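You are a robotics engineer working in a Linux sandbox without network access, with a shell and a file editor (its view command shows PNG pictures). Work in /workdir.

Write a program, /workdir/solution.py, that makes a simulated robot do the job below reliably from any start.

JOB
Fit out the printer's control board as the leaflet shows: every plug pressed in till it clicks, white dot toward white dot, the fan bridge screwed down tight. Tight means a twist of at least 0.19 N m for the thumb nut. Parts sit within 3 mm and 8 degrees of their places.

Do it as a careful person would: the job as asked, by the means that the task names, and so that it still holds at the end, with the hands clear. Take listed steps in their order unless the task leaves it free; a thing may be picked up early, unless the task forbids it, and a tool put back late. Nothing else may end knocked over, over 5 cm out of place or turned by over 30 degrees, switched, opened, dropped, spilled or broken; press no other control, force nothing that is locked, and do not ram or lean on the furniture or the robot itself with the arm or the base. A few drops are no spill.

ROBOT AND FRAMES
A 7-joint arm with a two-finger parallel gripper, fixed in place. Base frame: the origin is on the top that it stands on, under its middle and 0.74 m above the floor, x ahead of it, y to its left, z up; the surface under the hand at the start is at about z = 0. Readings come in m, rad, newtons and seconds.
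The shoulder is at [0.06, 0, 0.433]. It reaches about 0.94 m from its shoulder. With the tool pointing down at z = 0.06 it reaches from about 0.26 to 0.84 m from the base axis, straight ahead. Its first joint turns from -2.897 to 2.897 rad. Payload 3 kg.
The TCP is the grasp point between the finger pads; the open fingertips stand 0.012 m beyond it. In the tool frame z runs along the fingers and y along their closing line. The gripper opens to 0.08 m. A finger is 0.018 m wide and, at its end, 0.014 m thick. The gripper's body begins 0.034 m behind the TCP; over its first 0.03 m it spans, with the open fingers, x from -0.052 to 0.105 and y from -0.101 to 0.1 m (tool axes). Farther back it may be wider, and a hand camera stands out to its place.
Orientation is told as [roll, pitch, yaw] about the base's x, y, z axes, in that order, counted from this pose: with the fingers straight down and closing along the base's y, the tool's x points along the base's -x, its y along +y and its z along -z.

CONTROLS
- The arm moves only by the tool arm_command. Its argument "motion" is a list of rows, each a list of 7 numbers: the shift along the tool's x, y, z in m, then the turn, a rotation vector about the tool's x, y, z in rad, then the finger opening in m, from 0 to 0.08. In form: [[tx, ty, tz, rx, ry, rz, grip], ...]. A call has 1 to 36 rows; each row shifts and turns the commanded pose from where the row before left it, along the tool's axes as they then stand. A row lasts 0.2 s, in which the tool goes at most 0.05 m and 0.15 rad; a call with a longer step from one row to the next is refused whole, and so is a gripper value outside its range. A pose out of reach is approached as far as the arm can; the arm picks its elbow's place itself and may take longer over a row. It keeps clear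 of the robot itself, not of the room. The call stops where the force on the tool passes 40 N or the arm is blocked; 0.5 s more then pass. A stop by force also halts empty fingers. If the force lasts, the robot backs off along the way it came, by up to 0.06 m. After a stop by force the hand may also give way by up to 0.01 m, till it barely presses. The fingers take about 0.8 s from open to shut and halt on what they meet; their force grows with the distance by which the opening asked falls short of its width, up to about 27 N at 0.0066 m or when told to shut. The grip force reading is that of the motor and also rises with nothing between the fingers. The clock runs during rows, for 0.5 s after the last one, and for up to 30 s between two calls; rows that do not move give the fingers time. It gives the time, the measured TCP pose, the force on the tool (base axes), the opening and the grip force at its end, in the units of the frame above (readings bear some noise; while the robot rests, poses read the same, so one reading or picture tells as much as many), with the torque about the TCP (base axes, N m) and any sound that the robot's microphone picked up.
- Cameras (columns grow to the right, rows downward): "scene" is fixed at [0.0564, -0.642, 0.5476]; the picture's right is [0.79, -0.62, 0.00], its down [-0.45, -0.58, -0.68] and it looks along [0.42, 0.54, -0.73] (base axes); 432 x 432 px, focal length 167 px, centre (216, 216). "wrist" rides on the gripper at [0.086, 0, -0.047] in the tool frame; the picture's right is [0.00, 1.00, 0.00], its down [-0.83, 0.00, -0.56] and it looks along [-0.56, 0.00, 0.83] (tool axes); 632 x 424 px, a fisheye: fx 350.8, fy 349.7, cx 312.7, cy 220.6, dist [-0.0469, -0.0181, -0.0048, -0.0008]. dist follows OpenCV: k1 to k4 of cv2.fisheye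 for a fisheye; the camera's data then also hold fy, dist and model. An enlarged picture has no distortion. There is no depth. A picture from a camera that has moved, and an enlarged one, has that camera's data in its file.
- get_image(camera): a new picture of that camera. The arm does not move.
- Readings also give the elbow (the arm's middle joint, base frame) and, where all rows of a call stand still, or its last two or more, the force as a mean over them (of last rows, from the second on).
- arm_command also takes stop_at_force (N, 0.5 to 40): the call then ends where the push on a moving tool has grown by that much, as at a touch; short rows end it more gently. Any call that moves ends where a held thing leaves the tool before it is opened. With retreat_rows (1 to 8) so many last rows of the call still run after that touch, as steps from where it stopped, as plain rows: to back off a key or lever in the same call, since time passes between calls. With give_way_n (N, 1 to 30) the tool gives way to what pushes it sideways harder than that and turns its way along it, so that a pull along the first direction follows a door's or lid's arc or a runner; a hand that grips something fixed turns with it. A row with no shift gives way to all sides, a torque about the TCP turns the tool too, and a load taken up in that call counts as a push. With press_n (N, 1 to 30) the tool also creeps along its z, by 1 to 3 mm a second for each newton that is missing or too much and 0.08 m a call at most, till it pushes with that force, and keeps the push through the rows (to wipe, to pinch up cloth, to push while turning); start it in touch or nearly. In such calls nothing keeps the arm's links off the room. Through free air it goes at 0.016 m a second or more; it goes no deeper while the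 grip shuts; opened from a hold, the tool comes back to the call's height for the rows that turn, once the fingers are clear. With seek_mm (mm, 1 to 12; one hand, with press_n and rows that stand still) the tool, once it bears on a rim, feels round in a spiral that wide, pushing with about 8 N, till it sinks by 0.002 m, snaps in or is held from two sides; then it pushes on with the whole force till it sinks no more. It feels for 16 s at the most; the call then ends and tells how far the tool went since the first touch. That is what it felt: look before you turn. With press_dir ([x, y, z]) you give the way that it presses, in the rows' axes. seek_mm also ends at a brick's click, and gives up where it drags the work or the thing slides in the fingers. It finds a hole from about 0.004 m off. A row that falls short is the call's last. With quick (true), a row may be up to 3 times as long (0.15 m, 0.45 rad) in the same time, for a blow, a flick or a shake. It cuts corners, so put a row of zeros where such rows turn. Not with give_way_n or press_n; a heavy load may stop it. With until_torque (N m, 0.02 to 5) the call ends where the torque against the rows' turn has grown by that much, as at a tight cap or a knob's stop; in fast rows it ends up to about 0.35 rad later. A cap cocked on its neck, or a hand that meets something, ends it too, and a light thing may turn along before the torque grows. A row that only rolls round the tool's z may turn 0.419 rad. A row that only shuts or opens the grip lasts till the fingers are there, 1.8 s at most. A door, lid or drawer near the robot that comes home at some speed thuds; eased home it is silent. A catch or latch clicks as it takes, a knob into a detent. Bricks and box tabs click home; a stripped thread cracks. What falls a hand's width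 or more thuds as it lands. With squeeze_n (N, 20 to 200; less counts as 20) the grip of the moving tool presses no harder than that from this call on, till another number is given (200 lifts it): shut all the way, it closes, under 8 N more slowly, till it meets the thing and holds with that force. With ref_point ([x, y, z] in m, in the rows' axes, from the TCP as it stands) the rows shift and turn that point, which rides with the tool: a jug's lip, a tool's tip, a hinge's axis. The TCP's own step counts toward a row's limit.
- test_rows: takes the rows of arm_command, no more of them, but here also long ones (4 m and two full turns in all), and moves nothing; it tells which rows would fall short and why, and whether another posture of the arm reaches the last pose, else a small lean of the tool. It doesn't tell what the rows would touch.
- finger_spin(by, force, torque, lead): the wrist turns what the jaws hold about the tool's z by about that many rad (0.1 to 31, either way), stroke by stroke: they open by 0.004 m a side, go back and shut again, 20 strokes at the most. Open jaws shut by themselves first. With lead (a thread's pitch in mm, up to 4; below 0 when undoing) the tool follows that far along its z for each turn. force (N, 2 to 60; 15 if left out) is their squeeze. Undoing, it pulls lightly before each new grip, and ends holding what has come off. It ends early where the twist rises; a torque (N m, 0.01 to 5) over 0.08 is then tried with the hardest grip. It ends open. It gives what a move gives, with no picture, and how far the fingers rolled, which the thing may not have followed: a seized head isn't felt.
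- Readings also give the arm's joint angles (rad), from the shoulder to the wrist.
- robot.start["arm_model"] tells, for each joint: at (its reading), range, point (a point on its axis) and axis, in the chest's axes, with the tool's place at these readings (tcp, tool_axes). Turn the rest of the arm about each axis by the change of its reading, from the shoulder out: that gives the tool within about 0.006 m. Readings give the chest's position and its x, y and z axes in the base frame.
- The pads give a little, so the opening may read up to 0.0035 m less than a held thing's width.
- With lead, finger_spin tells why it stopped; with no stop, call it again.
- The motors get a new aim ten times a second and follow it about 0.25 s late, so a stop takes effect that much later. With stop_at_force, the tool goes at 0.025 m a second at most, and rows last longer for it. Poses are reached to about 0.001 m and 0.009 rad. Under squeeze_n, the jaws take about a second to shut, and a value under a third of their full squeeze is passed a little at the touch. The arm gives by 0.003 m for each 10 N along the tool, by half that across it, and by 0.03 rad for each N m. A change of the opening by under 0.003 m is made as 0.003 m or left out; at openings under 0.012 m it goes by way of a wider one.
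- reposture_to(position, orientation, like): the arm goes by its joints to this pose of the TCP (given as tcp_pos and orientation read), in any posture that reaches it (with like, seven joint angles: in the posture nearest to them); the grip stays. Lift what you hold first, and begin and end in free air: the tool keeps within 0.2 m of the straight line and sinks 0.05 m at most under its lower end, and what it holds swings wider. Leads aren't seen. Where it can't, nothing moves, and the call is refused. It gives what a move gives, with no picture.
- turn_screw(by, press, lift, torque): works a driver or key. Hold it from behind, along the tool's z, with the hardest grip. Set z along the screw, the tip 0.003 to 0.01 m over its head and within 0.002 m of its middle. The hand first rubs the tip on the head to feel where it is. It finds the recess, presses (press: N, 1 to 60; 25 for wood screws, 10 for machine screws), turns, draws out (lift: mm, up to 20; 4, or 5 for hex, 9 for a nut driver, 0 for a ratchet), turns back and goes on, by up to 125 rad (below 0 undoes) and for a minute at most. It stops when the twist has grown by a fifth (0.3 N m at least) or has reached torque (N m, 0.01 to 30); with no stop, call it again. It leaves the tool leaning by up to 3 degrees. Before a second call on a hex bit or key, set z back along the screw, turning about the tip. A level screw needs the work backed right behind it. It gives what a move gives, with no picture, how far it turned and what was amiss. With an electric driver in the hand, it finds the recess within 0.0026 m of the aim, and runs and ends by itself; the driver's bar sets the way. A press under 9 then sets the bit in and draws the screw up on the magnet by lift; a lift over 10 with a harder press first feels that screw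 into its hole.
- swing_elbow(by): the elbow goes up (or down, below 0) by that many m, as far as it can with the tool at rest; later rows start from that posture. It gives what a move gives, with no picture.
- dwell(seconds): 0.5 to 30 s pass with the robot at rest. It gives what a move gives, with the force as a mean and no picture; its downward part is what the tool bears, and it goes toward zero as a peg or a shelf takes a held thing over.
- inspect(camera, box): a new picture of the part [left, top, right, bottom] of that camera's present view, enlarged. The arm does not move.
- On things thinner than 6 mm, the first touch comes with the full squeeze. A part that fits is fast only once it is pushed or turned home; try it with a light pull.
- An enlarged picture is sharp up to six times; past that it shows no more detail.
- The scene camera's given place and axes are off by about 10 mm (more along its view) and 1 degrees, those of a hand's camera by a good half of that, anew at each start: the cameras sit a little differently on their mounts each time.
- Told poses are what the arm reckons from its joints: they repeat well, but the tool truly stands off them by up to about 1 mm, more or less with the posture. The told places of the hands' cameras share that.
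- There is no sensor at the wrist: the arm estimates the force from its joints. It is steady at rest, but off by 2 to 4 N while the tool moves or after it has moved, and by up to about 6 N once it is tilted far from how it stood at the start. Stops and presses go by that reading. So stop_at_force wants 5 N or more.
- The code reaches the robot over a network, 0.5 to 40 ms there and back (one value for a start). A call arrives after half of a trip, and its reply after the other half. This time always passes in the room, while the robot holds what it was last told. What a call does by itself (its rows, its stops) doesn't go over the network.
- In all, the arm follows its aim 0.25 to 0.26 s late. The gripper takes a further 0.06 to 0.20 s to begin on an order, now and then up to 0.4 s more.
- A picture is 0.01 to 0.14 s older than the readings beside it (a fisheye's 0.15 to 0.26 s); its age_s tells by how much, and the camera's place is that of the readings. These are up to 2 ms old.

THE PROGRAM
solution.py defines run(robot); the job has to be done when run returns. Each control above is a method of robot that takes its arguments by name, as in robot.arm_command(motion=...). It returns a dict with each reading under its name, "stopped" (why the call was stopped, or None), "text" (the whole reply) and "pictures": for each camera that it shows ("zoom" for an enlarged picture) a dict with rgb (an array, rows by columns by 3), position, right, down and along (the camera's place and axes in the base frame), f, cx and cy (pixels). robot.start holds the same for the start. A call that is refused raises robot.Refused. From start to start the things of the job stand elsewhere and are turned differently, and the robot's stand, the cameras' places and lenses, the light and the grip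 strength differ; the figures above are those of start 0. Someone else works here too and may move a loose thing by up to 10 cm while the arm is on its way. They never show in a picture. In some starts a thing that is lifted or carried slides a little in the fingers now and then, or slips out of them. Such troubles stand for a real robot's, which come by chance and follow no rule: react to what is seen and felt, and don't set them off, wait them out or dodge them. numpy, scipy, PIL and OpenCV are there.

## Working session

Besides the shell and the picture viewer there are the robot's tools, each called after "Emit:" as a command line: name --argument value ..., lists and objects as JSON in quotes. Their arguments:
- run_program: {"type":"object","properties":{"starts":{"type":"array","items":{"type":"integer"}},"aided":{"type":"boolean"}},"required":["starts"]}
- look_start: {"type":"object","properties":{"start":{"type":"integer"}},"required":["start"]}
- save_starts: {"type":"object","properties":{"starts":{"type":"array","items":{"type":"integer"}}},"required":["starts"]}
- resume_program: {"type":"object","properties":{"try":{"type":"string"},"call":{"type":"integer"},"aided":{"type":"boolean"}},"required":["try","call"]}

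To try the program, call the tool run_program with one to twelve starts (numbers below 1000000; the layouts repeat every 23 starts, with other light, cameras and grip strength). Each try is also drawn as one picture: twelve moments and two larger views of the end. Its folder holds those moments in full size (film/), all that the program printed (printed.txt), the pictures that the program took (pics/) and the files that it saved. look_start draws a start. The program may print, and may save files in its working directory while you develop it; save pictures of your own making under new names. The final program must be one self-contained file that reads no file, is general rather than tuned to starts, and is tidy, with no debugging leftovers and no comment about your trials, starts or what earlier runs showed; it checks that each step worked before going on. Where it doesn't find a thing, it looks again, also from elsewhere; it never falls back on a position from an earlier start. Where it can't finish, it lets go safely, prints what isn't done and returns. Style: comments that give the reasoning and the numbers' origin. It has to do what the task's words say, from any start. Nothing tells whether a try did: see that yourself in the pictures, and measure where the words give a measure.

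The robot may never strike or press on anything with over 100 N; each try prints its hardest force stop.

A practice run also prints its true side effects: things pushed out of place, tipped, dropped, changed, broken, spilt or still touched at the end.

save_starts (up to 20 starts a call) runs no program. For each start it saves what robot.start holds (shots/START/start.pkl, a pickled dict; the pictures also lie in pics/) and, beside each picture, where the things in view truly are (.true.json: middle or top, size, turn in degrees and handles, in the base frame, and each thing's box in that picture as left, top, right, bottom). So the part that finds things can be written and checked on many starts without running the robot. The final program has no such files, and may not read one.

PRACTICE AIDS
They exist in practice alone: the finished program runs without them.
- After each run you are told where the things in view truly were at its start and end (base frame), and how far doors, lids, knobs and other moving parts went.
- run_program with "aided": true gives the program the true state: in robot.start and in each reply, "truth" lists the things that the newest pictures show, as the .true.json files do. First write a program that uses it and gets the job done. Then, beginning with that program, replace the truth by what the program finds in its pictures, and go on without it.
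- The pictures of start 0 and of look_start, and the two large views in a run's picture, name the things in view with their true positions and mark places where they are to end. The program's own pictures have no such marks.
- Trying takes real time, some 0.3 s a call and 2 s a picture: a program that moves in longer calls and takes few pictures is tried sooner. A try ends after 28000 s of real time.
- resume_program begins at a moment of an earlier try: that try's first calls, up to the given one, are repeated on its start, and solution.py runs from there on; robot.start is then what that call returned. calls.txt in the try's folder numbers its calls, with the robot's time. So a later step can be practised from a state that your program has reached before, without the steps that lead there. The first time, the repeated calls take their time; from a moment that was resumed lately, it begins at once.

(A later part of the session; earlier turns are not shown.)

Emit:
run_program --starts '[12,13,14,15,16,17,18,19,20,21,22]' --aided true

```text
start 12: the program ran to its end; ended at 38 s after 37 calls; force stops 0; side effects: none; picture: runs/013_start12/film.png
truly, at the start (base frame, m): fan bridge middle [0.598, 0.378, 0.007], turned 75.0 degrees; white spacer middle [0.725, 0.091, 0.017], turned 126.0 degrees; white spacer middle [0.502, 0.295, 0.017], turned 122.0 degrees; blue motor driver middle [0.828, 0.039, 0.008], turned 103.0 degrees; blue motor driver middle [0.739, 0.206, 0.015], turned -148.0 degrees; blue motor driver middle [0.691, 0.373, 0.008], turned 92.0 degrees; gold motor driver middle [0.683, 0.254, 0.008], turned -127.0 degrees; green terminal plug middle [0.359, 0.379, 0.008], turned 148.0 degrees; green terminal plug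 middle [0.339, 0.087, 0.014], turned 108.0 degrees; green terminal plug middle [0.431, 0.074, 0.012], turned 38.0 degrees; red fuse middle [0.255, 0.346, 0.003], turned -72.0 degrees; yellow fuse middle [0.398, 0.442, 0.003], turned 96.0 degrees; orange relay middle [0.715, 0.305, 0.009], turned 31.0 degrees; wireless module middle [0.221, 0.101, 0.026], turned 176.0 degrees; teal firmware stick middle [0.251, 0.169, 0.027], turned 176.0 degrees; thumb nut middle [0.745, 0.356, 0.007], turned -153.0 degrees
truly, at the end (base frame, m): fan bridge middle [0.598, 0.378, 0.007], turned 75.0 degrees; white spacer middle [0.725, 0.091, 0.017], turned 126.0 degrees; white spacer middle [0.502, 0.295, 0.017], turned 122.0 degrees; blue motor driver middle [0.739, 0.206, 0.015], turned -148.0 degrees; blue motor driver middle [0.691, 0.373, 0.008], turned 92.0 degrees; gold motor driver middle [0.683, 0.254, 0.008], turned -127.0 degrees; green terminal plug middle [0.359, 0.379, 0.008], turned 148.0 degrees; green terminal plug middle [0.339, 0.087, 0.014], turned 108.0 degrees; green terminal plug middle [0.431, 0.074, 0.012], turned 38.0 degrees; red fuse middle [0.255, 0.346, 0.003], turned -72.0 degrees; yellow fuse middle [0.398, 0.442, 0.003], turned 96.0 degrees; orange relay middle [0.715, 0.305, 0.009], turned 31.0 degrees; wireless module middle [0.221, 0.101, 0.026], turned 176.0 degrees; teal firmware stick middle [0.251, 0.169, 0.027], turned 176.0 degrees; thumb nut middle [0.745, 0.356, 0.007], turned -153.0 degrees; thumb nut middle [0.389, 0.272, 0.007], turned -69.0 degrees

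start 13: the program ran to its end; ended at 30 s after 36 calls; force stops 0; side effects: none; picture: runs/013_start13/film.png
truly, at the start (base frame, m): fan bridge middle [0.472, 0.235, 0.007], turned -135.0 degrees; white spacer middle [0.485, 0.335, 0.017], turned 26.0 degrees; white spacer middle [0.569, 0.367, 0.017], turned -10.0 degrees; blue motor driver middle [0.675, 0.226, 0.011], turned 73.0 degrees; blue motor driver middle [0.835, 0.221, 0.008], turned -134.0 degrees; blue motor driver middle [0.778, 0.296, 0.012], turned -28.0 degrees; blue motor driver middle [0.444, 0.363, 0.008], turned 78.0 degrees; gold motor driver middle [0.543, 0.451, 0.008], turned 61.0 degrees; green terminal plug middle [0.322, 0.131, 0.008], turned -173.0 degrees; green terminal plug middle [0.363, 0.227, 0.008], turned 76.0 degrees; green terminal plug middle [0.288, 0.297, 0.008], turned -108.0 degrees; red fuse middle [0.435, 0.095, 0.007], turned -128.0 degrees; yellow fuse middle [0.377, -0.107, 0.009], turned -66.0 degrees; orange relay middle [0.647, 0.262, 0.009], turned -47.0 degrees; wireless module middle [0.338, -0.133, 0.026], turned -115.0 degrees; teal firmware stick middle [0.286, -0.081, 0.027], turned -115.0 degrees
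truly, at the end (base frame, m): fan bridge middle [0.472, 0.235, 0.007], turned -135.0 degrees; white spacer middle [0.485, 0.335, 0.017], turned 26.0 degrees; white spacer middle [0.569, 0.367, 0.017], turned -10.0 degrees; blue motor driver middle [0.675, 0.226, 0.011], turned 73.0 degrees; blue motor driver middle [0.444, 0.363, 0.008], turned 78.0 degrees; gold motor driver middle [0.543, 0.451, 0.008], turned 61.0 degrees; green terminal plug middle [0.322, 0.131, 0.008], turned -173.0 degrees; green terminal plug middle [0.363, 0.227, 0.008], turned 76.0 degrees; green terminal plug middle [0.288, 0.297, 0.008], turned -108.0 degrees; red fuse middle [0.435, 0.095, 0.007], turned -128.0 degrees; yellow fuse middle [0.377, -0.107, 0.009], turned -66.0 degrees; orange relay middle [0.647, 0.262, 0.009], turned -47.0 degrees; wireless module middle [0.338, -0.133, 0.026], turned -115.0 degrees; teal firmware stick middle [0.286, -0.081, 0.027], turned -115.0 degrees; thumb nut middle [0.379, 0.274, 0.007], turned -24.0 degrees; plug holder middle [0.337, -0.055, 0.006], turned -115.0 degrees

start 14: the program ran to its end; ended at 29 s after 37 calls; force stops 0; side effects: none; picture: runs/013_start14/film.png
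truly, at the start (base frame, m): fan bridge middle [0.292, 0.169, 0.007], turned 26.0 degrees; white spacer middle [0.67, 0.105, 0.017], turned -138.0 degrees; white spacer middle [0.223, -0.273, 0.017], turned 42.0 degrees; blue motor driver middle [0.716, 0.125, 0.008], turned -80.0 degrees; blue motor driver middle [0.84, 0.154, 0.008], turned -139.0 degrees; blue motor driver middle [0.632, 0.323, 0.014], turned -14.0 degrees; blue motor driver middle [0.528, 0.24, 0.008], turned -91.0 degrees; gold motor driver middle [0.398, 0.354, 0.008], turned -92.0 degrees; green terminal plug middle [0.265, -0.062, 0.014], turned -146.0 degrees; green terminal plug middle [0.164, 0.041, 0.008], turned -67.0 degrees; green terminal plug middle [0.324, 0.064, 0.008], turned 109.0 degrees; red fuse middle [0.442, -0.049, 0.007], turned -137.0 degrees; yellow fuse middle [0.345, -0.246, 0.003], turned 134.0 degrees; orange relay middle [0.454, 0.226, 0.009], turned 21.0 degrees; wireless module middle [0.265, -0.166, 0.026], turned -135.0 degrees; teal firmware stick middle [0.233, -0.099, 0.027], turned -135.0 degrees
truly, at the end (base frame, m): fan bridge middle [0.292, 0.169, 0.007], turned 26.0 degrees; white spacer middle [0.223, -0.273, 0.017], turned 42.0 degrees; blue motor driver middle [0.632, 0.323, 0.014], turned -14.0 degrees; blue motor driver middle [0.528, 0.24, 0.008], turned -91.0 degrees; gold motor driver middle [0.398, 0.354, 0.008], turned -92.0 degrees; green terminal plug middle [0.265, -0.062, 0.014], turned -146.0 degrees; green terminal plug middle [0.164, 0.041, 0.008], turned -67.0 degrees; green terminal plug middle [0.324, 0.064, 0.008], turned 109.0 degrees; red fuse middle [0.442, -0.049, 0.007], turned -137.0 degrees; yellow fuse middle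 [0.345, -0.246, 0.003], turned 134.0 degrees; orange relay middle [0.454, 0.226, 0.009], turned 21.0 degrees; wireless module middle [0.265, -0.166, 0.026], turned -135.0 degrees; teal firmware stick middle [0.233, -0.099, 0.027], turned -135.0 degrees; thumb nut middle [0.5, 0.315, 0.007], turned -83.0 degrees; thumb nut middle [0.199, 0.216, 0.007], turned 172.0 degrees; plug holder middle [0.29, -0.092, 0.006], turned -135.0 degrees

start 15: the program ran to its end; ended at 27 s after 34 calls; force stops 0; side effects: none; picture: runs/013_start15/film.png
truly, at the start (base frame, m): fan bridge middle [0.472, 0.233, 0.007], turned -135.0 degrees; white spacer middle [0.662, 0.436, 0.017], turned 154.0 degrees; white spacer middle [0.197, 0.206, 0.017], turned -29.0 degrees; blue motor driver middle [0.754, 0.188, 0.008], turned 143.0 degrees; blue motor driver middle [0.606, 0.344, 0.013], turned 146.0 degrees; blue motor driver middle [0.407, 0.253, 0.008], turned 160.0 degrees; blue motor driver middle [0.857, 0.166, 0.008], turned -37.0 degrees; gold motor driver middle [0.725, 0.257, 0.011], turned -36.0 degrees; green terminal plug middle [0.348, -0.227, 0.008], turned -25.0 degrees; green terminal plug middle [0.424, -0.118, 0.008], turned 162.0 degrees; green terminal plug middle [0.475, -0.033, 0.008], turned 64.0 degrees; red fuse middle [0.429, 0.112, 0.007], turned 40.0 degrees; yellow fuse middle [0.428, 0.308, 0.003], turned -130.0 degrees; orange relay middle [0.57, 0.39, 0.009], turned -113.0 degrees; wireless module middle [0.331, -0.075, 0.026], turned -129.0 degrees; teal firmware stick middle [0.292, -0.012, 0.027], turned -129.0 degrees
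truly, at the end (base frame, m): fan bridge middle [0.472, 0.233, 0.007], turned -135.0 degrees; white spacer middle [0.662, 0.436, 0.017], turned 154.0 degrees; white spacer middle [0.197, 0.206, 0.017], turned -29.0 degrees; blue motor driver middle [0.754, 0.188, 0.008], turned 143.0 degrees; blue motor driver middle [0.606, 0.344, 0.013], turned 146.0 degrees; blue motor driver middle [0.407, 0.253, 0.008], turned 160.0 degrees; blue motor driver middle [0.857, 0.166, 0.008], turned -37.0 degrees; gold motor driver middle [0.725, 0.257, 0.011], turned -36.0 degrees; green terminal plug middle [0.348, -0.227, 0.008], turned -25.0 degrees; green terminal plug middle [0.424, -0.118, 0.008], turned 162.0 degrees; green terminal plug middle [0.475, -0.033, 0.008], turned 64.0 degrees; red fuse middle [0.429, 0.112, 0.007], turned 40.0 degrees; yellow fuse middle [0.428, 0.308, 0.003], turned -130.0 degrees; orange relay middle [0.57, 0.39, 0.009], turned -113.0 degrees; wireless module middle [0.331, -0.075, 0.026], turned -129.0 degrees; teal firmware stick middle [0.292, -0.012, 0.027], turned -129.0 degrees

start 16: the program ran to its end; ended at 28 s after 37 calls; force stops 0; side effects: none; picture: runs/013_start16/film.png
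truly, at the start (base frame, m): fan bridge middle [0.426, 0.192, 0.007], turned -132.0 degrees; white spacer middle [0.52, 0.344, 0.017], turned -34.0 degrees; white spacer middle [0.302, 0.021, 0.017], turned 132.0 degrees; blue motor driver middle [0.431, 0.397, 0.008], turned 128.0 degrees; blue motor driver middle [0.661, 0.282, 0.014], turned 121.0 degrees; blue motor driver middle [0.556, 0.281, 0.012], turned -152.0 degrees; blue motor driver middle [0.617, 0.216, 0.01], turned -144.0 degrees; gold motor driver middle [0.373, 0.269, 0.008], turned 154.0 degrees; green terminal plug middle [0.263, 0.134, 0.008], turned 39.0 degrees; green terminal plug middle [0.198, 0.019, 0.008], turned 99.0 degrees; green terminal plug middle [0.4, -0.06, 0.014], turned 79.0 degrees; red fuse middle [0.251, 0.062, 0.003], turned 173.0 degrees; yellow fuse middle [0.332, -0.149, 0.009], turned -62.0 degrees; orange relay middle [0.341, 0.303, 0.009], turned -73.0 degrees; wireless module middle [0.311, -0.199, 0.026], turned -135.0 degrees; teal firmware stick middle [0.279, -0.133, 0.027], turned -135.0 degrees
truly, at the end (base frame, m): fan bridge middle [0.426, 0.192, 0.007], turned -132.0 degrees; white spacer middle [0.52, 0.344, 0.017], turned -34.0 degrees; white spacer middle [0.302, 0.021, 0.017], turned 132.0 degrees; blue motor driver middle [0.431, 0.397, 0.008], turned 128.0 degrees; blue motor driver middle [0.556, 0.281, 0.012], turned -152.0 degrees; blue motor driver middle [0.617, 0.216, 0.01], turned -144.0 degrees; green terminal plug middle [0.263, 0.134, 0.008], turned 39.0 degrees; green terminal plug middle [0.198, 0.019, 0.008], turned 99.0 degrees; green terminal plug middle [0.4, -0.06, 0.014], turned 79.0 degrees; red fuse middle [0.251, 0.062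, 0.003], turned 173.0 degrees; yellow fuse middle [0.332, -0.149, 0.009], turned -62.0 degrees; wireless module middle [0.311, -0.199, 0.026], turned -135.0 degrees; teal firmware stick middle [0.279, -0.133, 0.027], turned -135.0 degrees; thumb nut middle [0.725, 0.038, 0.007], turned -124.0 degrees; thumb nut middle [0.18, -0.128, 0.007], turned 46.0 degrees; plug holder middle [0.335, -0.125, 0.006], turned -135.0 degrees

start 17: the program ran to its end; ended at 30 s after 37 calls; force stops 0; side effects: none; picture: runs/013_start17/film.png
truly, at the start (base frame, m): fan bridge middle [0.522, 0.283, 0.007], turned -135.0 degrees; white spacer middle [0.417, 0.402, 0.017], turned -154.0 degrees; white spacer middle [0.558, 0.087, 0.017], turned -151.0 degrees; blue motor driver middle [0.511, 0.49, 0.008], turned 106.0 degrees; blue motor driver middle [0.646, 0.417, 0.008], turned 162.0 degrees; blue motor driver middle [0.559, 0.507, 0.008], turned 134.0 degrees; blue motor driver middle [0.47, 0.343, 0.008], turned 121.0 degrees; gold motor driver middle [0.828, 0.256, 0.008], turned -104.0 degrees; green terminal plug middle [0.442, 0.372, 0.008], turned -60.0 degrees; green terminal plug middle [0.674, 0.093, 0.008], turned -23.0 degrees; green terminal plug middle [0.401, 0.078, 0.014], turned -145.0 degrees; red fuse middle [0.575, -0.002, 0.003], turned -148.0 degrees; yellow fuse middle [0.268, -0.06, 0.003], turned 30.0 degrees; orange relay middle [0.799, 0.296, 0.009], turned -145.0 degrees; wireless module middle [0.347, 0.009, 0.026], turned -146.0 degrees; teal firmware stick middle [0.329, 0.081, 0.027], turned -146.0 degrees
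truly, at the end (base frame, m): fan bridge middle [0.522, 0.283, 0.007], turned -135.0 degrees; white spacer middle [0.417, 0.402, 0.017], turned -154.0 degrees; white spacer middle [0.558, 0.087, 0.017], turned -151.0 degrees; blue motor driver middle [0.511, 0.49, 0.008], turned 106.0 degrees; blue motor driver middle [0.646, 0.417, 0.008], turned 162.0 degrees; blue motor driver middle [0.559, 0.507, 0.008], turned 134.0 degrees; blue motor driver middle [0.47, 0.343, 0.008], turned 121.0 degrees; gold motor driver middle [0.828, 0.256, 0.008], turned -104.0 degrees; green terminal plug middle [0.442, 0.372, 0.008], turned -60.0 degrees; green terminal plug middle [0.674, 0.093, 0.008], turned -23.0 degrees; green terminal plug middle [0.401, 0.078, 0.014], turned -145.0 degrees; red fuse middle [0.575, -0.002, 0.003], turned -148.0 degrees; yellow fuse middle [0.268, -0.06, 0.003], turned 30.0 degrees; orange relay middle [0.799, 0.296, 0.009], turned -145.0 degrees; wireless module middle [0.347, 0.009, 0.026], turned -146.0 degrees; teal firmware stick middle [0.329, 0.081, 0.027], turned -146.0 degrees

start 18: the program ran to its end; ended at 29 s after 36 calls; force stops 0; side effects: none; picture: runs/013_start18/film.png
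truly, at the start (base frame, m): fan bridge middle [0.621, 0.168, 0.007], turned 2.0 degrees; white spacer middle [0.659, 0.095, 0.017], turned -68.0 degrees; white spacer middle [0.668, 0.398, 0.017], turned -173.0 degrees; blue motor driver middle [0.298, 0.337, 0.011], turned 105.0 degrees; blue motor driver middle [0.281, 0.268, 0.014], turned -173.0 degrees; blue motor driver middle [0.177, 0.411, 0.008], turned -169.0 degrees; blue motor driver middle [0.412, 0.121, 0.008], turned 25.0 degrees; gold motor driver middle [0.329, 0.074, 0.008], turned -75.0 degrees; green terminal plug middle [0.87, 0.182, 0.008], turned -36.0 degrees; green terminal plug middle [0.771, 0.144, 0.008], turned 178.0 degrees; green terminal plug middle [0.866, 0.246, 0.014], turned -31.0 degrees; red fuse middle [0.73, 0.286, 0.009], turned -156.0 degrees; yellow fuse middle [0.648, 0.28, 0.003], turned 146.0 degrees; orange relay middle [0.612, 0.392, 0.012], turned 90.0 degrees; wireless module middle [0.844, 0.314, 0.026], turned 0.0 degrees; teal firmware stick middle [0.82, 0.244, 0.027], turned 0.0 degrees
truly, at the end (base frame, m): fan bridge middle [0.621, 0.168, 0.007], turned 2.0 degrees; white spacer middle [0.659, 0.095, 0.017], turned -68.0 degrees; white spacer middle [0.668, 0.398, 0.017], turned -173.0 degrees; blue motor driver middle [0.298, 0.337, 0.011], turned 105.0 degrees; blue motor driver middle [0.281, 0.268, 0.014], turned -173.0 degrees; blue motor driver middle [0.177, 0.411, 0.008], turned -169.0 degrees; blue motor driver middle [0.412, 0.121, 0.008], turned 25.0 degrees; gold motor driver middle [0.329, 0.074, 0.008], turned -75.0 degrees; green terminal plug middle [0.87, 0.182, 0.008], turned -36.0 degrees; green terminal plug middle [0.771,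 0.144, 0.008], turned 178.0 degrees; green terminal plug middle [0.866, 0.246, 0.014], turned -31.0 degrees; red fuse middle [0.73, 0.286, 0.009], turned -156.0 degrees; yellow fuse middle [0.648, 0.28, 0.003], turned 146.0 degrees; orange relay middle [0.612, 0.392, 0.012], turned 90.0 degrees; wireless module middle [0.844, 0.314, 0.026], turned 0.0 degrees; teal firmware stick middle [0.82, 0.244, 0.027], turned 0.0 degrees

start 19: the program ran to its end; ended at 31 s after 35 calls; force stops 0; side effects: none; picture: runs/013_start19/film.png
truly, at the start (base frame, m): fan bridge middle [0.512, 0.019, 0.007], turned 0.0 degrees; white spacer middle [0.688, -0.028, 0.017], turned -4.0 degrees; white spacer middle [0.476, -0.09, 0.017], turned -59.0 degrees; blue motor driver middle [0.444, 0.25, 0.012], turned 168.0 degrees; blue motor driver middle [0.528, -0.061, 0.008], turned -26.0 degrees; blue motor driver middle [0.302, -0.026, 0.008], turned -144.0 degrees; blue motor driver middle [0.18, 0.085, 0.018], turned 0.0 degrees; gold motor driver middle [0.407, 0.288, 0.008], turned 178.0 degrees; green terminal plug middle [0.364, 0.081, 0.01], turned -163.0 degrees; green terminal plug middle [0.612, -0.1, 0.008], turned 178.0 degrees; green terminal plug middle [0.554, 0.071, 0.012], turned 176.0 degrees; yellow fuse middle [0.83, 0.23, 0.003], turned -51.0 degrees; orange relay middle [0.336, -0.071, 0.009], turned 0.0 degrees; wireless module middle [0.815, 0.15, 0.026], turned -3.0 degrees; teal firmware stick middle [0.786, 0.081, 0.027], turned -3.0 degrees; thumb nut middle [0.398, -0.083, 0.007], turned -78.0 degrees
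truly, at the end (base frame, m): fan bridge middle [0.512, 0.019, 0.007], turned 0.0 degrees; white spacer middle [0.688, -0.028, 0.017], turned -4.0 degrees; blue motor driver middle [0.528, -0.061, 0.008], turned -26.0 degrees; blue motor driver middle [0.302, -0.026, 0.008], turned -144.0 degrees; green terminal plug middle [0.364, 0.081, 0.01], turned -163.0 degrees; green terminal plug middle [0.612, -0.1, 0.008], turned 178.0 degrees; green terminal plug middle [0.554, 0.071, 0.012], turned 176.0 degrees; red fuse middle [0.805, -0.042, 0.003], turned -13.0 degrees; yellow fuse middle [0.83, 0.23, 0.003], turned -51.0 degrees; orange relay middle [0.336, -0.071, 0.009], turned 0.0 degrees; wireless module middle [0.815, 0.15, 0.026], turned -3.0 degrees; teal firmware stick middle [0.786, 0.081, 0.027], turned -3.0 degrees; thumb nut middle [0.398, -0.083, 0.007], turned -78.0 degrees; thumb nut middle [0.699, 0.236, 0.007], turned -149.0 degrees; plug holder middle [0.743, 0.118, 0.006], turned -3.0 degrees

start 20: the program ran to its end; ended at 32 s after 37 calls; force stops 0; side effects: none; picture: runs/013_start20/film.png
truly, at the start (base frame, m): fan bridge middle [0.55, 0.282, 0.007], turned -180.0 degrees; white spacer middle [0.519, 0.354, 0.017], turned -41.0 degrees; white spacer middle [0.368, 0.044, 0.017], turned -54.0 degrees; blue motor driver middle [0.694, 0.183, 0.008], turned -103.0 degrees; blue motor driver middle [0.721, 0.315, 0.008], turned -56.0 degrees; blue motor driver middle [0.57, 0.049, 0.008], turned 136.0 degrees; green terminal plug middle [0.35, 0.398, 0.008], turned 27.0 degrees; green terminal plug middle [0.175, 0.186, 0.008], turned -153.0 degrees; green terminal plug middle [0.282, 0.378, 0.008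], turned 103.0 degrees; red fuse middle [0.308, 0.075, 0.003], turned 58.0 degrees; yellow fuse middle [0.453, 0.372, 0.003], turned -27.0 degrees; orange relay middle [0.698, 0.134, 0.009], turned -9.0 degrees; wireless module middle [0.22, 0.181, 0.026], turned -172.0 degrees; teal firmware stick middle [0.234, 0.254, 0.027], turned -172.0 degrees; thumb nut middle [0.693, 0.367, 0.007], turned 142.0 degrees; thumb nut middle [0.616, 0.362, 0.007], turned 66.0 degrees
truly, at the end (base frame, m): fan bridge middle [0.55, 0.282, 0.007], turned -180.0 degrees; white spacer middle [0.519, 0.354, 0.017], turned -41.0 degrees; white spacer middle [0.368, 0.044, 0.017], turned -54.0 degrees; blue motor driver middle [0.694, 0.183, 0.008], turned -103.0 degrees; blue motor driver middle [0.72, 0.07, 0.008], turned -110.0 degrees; blue motor driver middle [0.721, 0.315, 0.008], turned -56.0 degrees; gold motor driver middle [0.804, 0.043, 0.008], turned 129.0 degrees; green terminal plug middle [0.35, 0.398, 0.008], turned 27.0 degrees; green terminal plug middle [0.175, 0.186, 0.008], turned -153.0 degrees; green terminal plug middle [0.282, 0.378, 0.008], turned 103.0 degrees; red fuse middle [0.308, 0.075, 0.003], turned 58.0 degrees; yellow fuse middle [0.453, 0.372, 0.003], turned -27.0 degrees; orange relay middle [0.698, 0.134, 0.009], turned -9.0 degrees; wireless module middle [0.22, 0.181, 0.026], turned -172.0 degrees; teal firmware stick middle [0.234, 0.254, 0.027], turned -172.0 degrees; thumb nut middle [0.693, 0.367, 0.007], turned 142.0 degrees

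start 21: the program ran to its end; ended at 31 s after 39 calls; force stops 0; side effects: none; picture: runs/013_start21/film.png
truly, at the start (base frame, m): fan bridge middle [0.1, -0.452, 0.007], turned -93.0 degrees; white spacer middle [0.399, -0.094, 0.017], turned -131.0 degrees; white spacer middle [0.028, -0.585, 0.017], turned -168.0 degrees; blue motor driver middle [0.396, -0.307, 0.008], turned -59.0 degrees; blue motor driver middle [0.038, -0.306, 0.008], turned 64.0 degrees; blue motor driver middle [0.13, -0.289, 0.008], turned 56.0 degrees; blue motor driver middle [-0.022, -0.316, 0.008], turned 171.0 degrees; gold motor driver middle [0.203, -0.273, 0.008], turned -99.0 degrees; green terminal plug middle [0.084, -0.694, 0.008], turned -145.0 degrees; green terminal plug middle [0.029, -0.759, 0.008], turned 12.0 degrees; green terminal plug middle [0.28, -0.66, 0.014], turned 97.0 degrees; red fuse middle [0.166, -0.456, 0.007], turned 1.0 degrees; yellow fuse middle [0.323, -0.669, 0.003], turned -17.0 degrees; orange relay middle [0.362, -0.403, 0.009], turned -94.0 degrees; wireless module middle [0.24, -0.82, 0.026], turned -98.0 degrees; teal firmware stick middle [0.174, -0.786, 0.027], turned -98.0 degrees
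truly, at the end (base frame, m): fan bridge middle [0.1, -0.452, 0.007], turned -93.0 degrees; white spacer middle [0.399, -0.094, 0.017], turned -131.0 degrees; white spacer middle [0.028, -0.585, 0.017], turned -168.0 degrees; blue motor driver middle [0.396, -0.307, 0.008], turned -59.0 degrees; blue motor driver middle [0.038, -0.306, 0.008], turned 64.0 degrees; blue motor driver middle [0.13, -0.289, 0.008], turned 56.0 degrees; gold motor driver middle [0.203, -0.273, 0.008], turned -99.0 degrees; green terminal plug middle [0.084, -0.694, 0.008], turned -145.0 degrees; green terminal plug middle [0.029, -0.759, 0.008], turned 12.0 degrees; green terminal plug middle [0.28, -0.66, 0.014], turned 97.0 degrees; red fuse middle [0.166, -0.456, 0.007], turned 1.0 degrees; yellow fuse middle [0.323, -0.669, 0.003], turned -17.0 degrees; orange relay middle [0.362, -0.403, 0.009], turned -94.0 degrees; wireless module middle [0.24, -0.82, 0.026], turned -98.0 degrees; teal firmware stick middle [0.174, -0.786, 0.027], turned -98.0 degrees; thumb nut middle [-0.024, -0.471, 0.007], turned -27.0 degrees

start 22: the program ran to its end; ended at 32 s after 36 calls; force stops 0; side effects: none; picture: runs/013_start22/film.png
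truly, at the start (base frame, m): fan bridge middle [0.5, 0.068, 0.007], turned 0.0 degrees; white spacer middle [0.299, 0.035, 0.017], turned 30.0 degrees; white spacer middle [0.76, -0.072, 0.017], turned 72.0 degrees; blue motor driver middle [0.42, 0.305, 0.008], turned 78.0 degrees; blue motor driver middle [0.364, -0.05, 0.008], turned -25.0 degrees; blue motor driver middle [0.301, -0.037, 0.008], turned 165.0 degrees; blue motor driver middle [0.311, 0.301, 0.008], turned 17.0 degrees; gold motor driver middle [0.382, 0.116, 0.012], turned -49.0 degrees; green terminal plug middle [0.883, 0.0, 0.008], turned -1.0 degrees; green terminal plug middle [0.778, 0.1, 0.014], turned -136.0 degrees; green terminal plug middle [0.712, 0.252, 0.008], turned -23.0 degrees; red fuse middle [0.6, 0.002, 0.003], turned 86.0 degrees; yellow fuse middle [0.586, 0.105, 0.005], turned -90.0 degrees; orange relay middle [0.538, 0.104, 0.011], turned -97.0 degrees; wireless module middle [0.822, 0.133, 0.026], turned 2.0 degrees; teal firmware stick middle [0.8, 0.062, 0.027], turned 2.0 degrees
truly, at the end (base frame, m): fan bridge middle [0.5, 0.068, 0.007], turned 0.0 degrees; white spacer middle [0.299, 0.035, 0.017], turned 30.0 degrees; white spacer middle [0.76, -0.072, 0.017], turned 72.0 degrees; blue motor driver middle [0.42, 0.305, 0.008], turned 78.0 degrees; blue motor driver middle [0.364, -0.05, 0.008], turned -25.0 degrees; blue motor driver middle [0.301, -0.037, 0.008], turned 165.0 degrees; blue motor driver middle [0.311, 0.301, 0.008], turned 17.0 degrees; gold motor driver middle [0.382, 0.116, 0.012], turned -49.0 degrees; green terminal plug middle [0.883, 0.0, 0.008], turned -1.0 degrees; green terminal plug middle [0.778, 0.1, 0.014], turned -136.0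 degrees; green terminal plug middle [0.712, 0.252, 0.008], turned -23.0 degrees; red fuse middle [0.6, 0.002, 0.003], turned 86.0 degrees; yellow fuse middle [0.586, 0.105, 0.005], turned -90.0 degrees; orange relay middle [0.538, 0.104, 0.011], turned -97.0 degrees; wireless module middle [0.822, 0.133, 0.026], turned 2.0 degrees; teal firmware stick middle [0.8, 0.062, 0.027], turned 2.0 degrees
```

```bash
cd /workdir; for d in runs/013_*; do echo ${d#*start} $(grep "board " $d/log.txt | sed 's/.*score=\([0-9.]*\).*/\1/') $(grep pads $d/log.txt | sed 's/.*pads//') $(grep mount $d/log.txt | tail -1| sed 's/.*rms//') $(grep ^holder $d/log.txt | awk '{printf "%.2f %.2f ",$2,$3}'); done
```

```text
12 0.61 0.63 0.61 0.7 0.55 score=0.55 off=[-1.46 0.51 1.79] =0.76 0.98 0.61 0.99 0.57
13 0.59 0.59 0.59 0.58 0.52 score=0.58 off=[-1.63 -0.06 1.15] =0.54 0.99 0.59 0.97 0.48
14 0.6 0.61 0.64 0.66 0.54 score=0.59 off=[-2.28 -1.39 2.68] =0.39 0.98 0.55 0.93 0.58
15 0.46 0.61 0.63 0.68 0.54 score=0.39 off=[-1.13 -0.39 0.7 ] =0.4 0.99 0.49 0.96 0.56
16 0.59 0.55 0.59 0.61 0.51 score=0.58 off=[-2.34 -0.01 1.74] =0.89 0.91 0.52 0.91 0.45
17 0.47 0.56 0.56 0.57 0.51 score=0.48 off=[-0.87 -0.16 0.25] =0.61 1.00 0.46 0.98 0.59
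18 0.55 0.53 0.65 0.57 0.55 score=0.63 off=[-3.3 0.2 1.5] =0.3 0.91 0.49 0.91 0.55
19 0.52 0.48 0.64 0.59 0.56 score=0.56 off=[-0.48 0.69 -0.93] =0.44 0.98 0.50 0.97 0.63
20 0.58 0.6 0.59 0.63 0.51 score=0.45 off=[-2.67 1.12 0.04] =0.8 0.99 0.60 0.97 0.52
21 0.61 0.58 0.63 0.67 0.57 score=0.56 off=[-1.24 -0. 0.66] =0.65 0.93 0.42 0.94 0.60
22 0.56 0.52 0.56 0.65 0.55 score=0.6 off=[-1.69 0.22 0.87] =0.74 0.93 0.36 0.98 0.57
```

```bash
cd /workdir && ls -la . src dev && wc -l src/*.py dev/*.py
```

```text
.:
total 44
drwxr-xr-x  9 agent agent 4096 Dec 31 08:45 .
drwxr-xr-x 22 root  root  4096 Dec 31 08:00 ..
drwx------  3 agent agent 4096 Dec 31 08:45 .config
drwxr-xr-x  3 agent agent 4096 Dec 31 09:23 dev
drwxr-xr-x  2 agent agent 4096 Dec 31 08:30 pics
drwxr-xr-x 37 agent agent 4096 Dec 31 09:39 runs
drwxr-xr-x 28 agent agent 4096 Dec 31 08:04 shots
-rw-r--r--  1 agent agent 1200 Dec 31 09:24 solution.py
drwxr-xr-x  2 agent agent 4096 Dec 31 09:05 src
drwxr-xr-x  3 agent agent 4096 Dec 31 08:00 start0

dev:
total 96
drwxr-xr-x 3 agent agent 4096 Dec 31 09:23 .
drwxr-xr-x 9 agent agent 4096 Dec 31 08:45 ..
drwxr-xr-x 2 agent agent 4096 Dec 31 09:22 __pycache__
-rw-r--r-- 1 agent agent 6532 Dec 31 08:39 board.pkl
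-rw-r--r-- 1 agent agent 6988 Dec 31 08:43 board2.pkl
-rw-r--r-- 1 agent agent 2298 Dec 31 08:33 ex.py
-rw-r--r-- 1 agent agent 5327 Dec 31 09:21 lib.py
-rw-r--r-- 1 agent agent 4018 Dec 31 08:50 models.py
-rw-r--r-- 1 agent agent  593 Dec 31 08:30 mont.py
-rw-r--r-- 1 agent agent 1179 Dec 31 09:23 show.py
-rw-r--r-- 1 agent agent 3590 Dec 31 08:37 t_ba.py
-rw-r--r-- 1 agent agent 2638 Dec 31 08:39 t_board.py
-rw-r--r-- 1 agent agent 3671 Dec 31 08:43 t_board2.py
-rw-r--r-- 1 agent agent 1326 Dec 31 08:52 t_col.py
-rw-r--r-- 1 agent agent 2910 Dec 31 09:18 t_fing.py
-rw-r--r-- 1 agent agent 1030 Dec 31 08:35 t_fk.py
-rw-r--r-- 1 agent agent 1564 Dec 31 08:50 t_parts.py
-rw-r--r-- 1 agent agent 1424 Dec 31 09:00 t_parts2.py
-rw-r--r-- 1 agent agent  703 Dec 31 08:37 t_rect.py
-rw-r--r-- 1 agent agent  656 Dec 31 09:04 t_sb.py
-rw-r--r-- 1 agent agent 1189 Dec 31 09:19 t_sv.py

src:
total 88
drwxr-xr-x 2 agent agent  4096 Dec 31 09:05 .
drwxr-xr-x 9 agent agent  4096 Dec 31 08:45 ..
-rw-r--r-- 1 agent agent  7105 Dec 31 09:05 p1_geom.py
-rw-r--r-- 1 agent agent  3313 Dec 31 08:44 p2_kin.py
-rw-r--r-- 1 agent agent  3623 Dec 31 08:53 p3_coll.py
-rw-r--r-- 1 agent agent  9087 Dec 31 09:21 p4_things.py
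-rw-r--r-- 1 agent agent 10569 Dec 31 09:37 p5_view.py
-rw-r--r-- 1 agent agent 10235 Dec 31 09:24 p6_find.py
-rw-r--r-- 1 agent agent  8685 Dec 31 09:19 p7_arm.py
-rw-r--r-- 1 agent agent 13097 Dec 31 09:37 p8_bench.py
  192 src/p1_geom.py
   77 src/p2_kin.py
   66 src/p3_coll.py
  154 src/p4_things.py
  206 src/p5_view.py
  202 src/p6_find.py
  183 src/p7_arm.py
  244 src/p8_bench.py
   46 dev/ex.py
   82 dev/lib.py
   43 dev/models.py
   12 dev/mont.py
   16 dev/show.py
   65 dev/t_ba.py
   38 dev/t_board.py
   53 dev/t_board2.py
   18 dev/t_col.py
   41 dev/t_fing.py
   20 dev/t_fk.py
   23 dev/t_parts.py
   24 dev/t_parts2.py
   16 dev/t_rect.py
    9 dev/t_sb.py
   22 dev/t_sv.py
 1852 total
```

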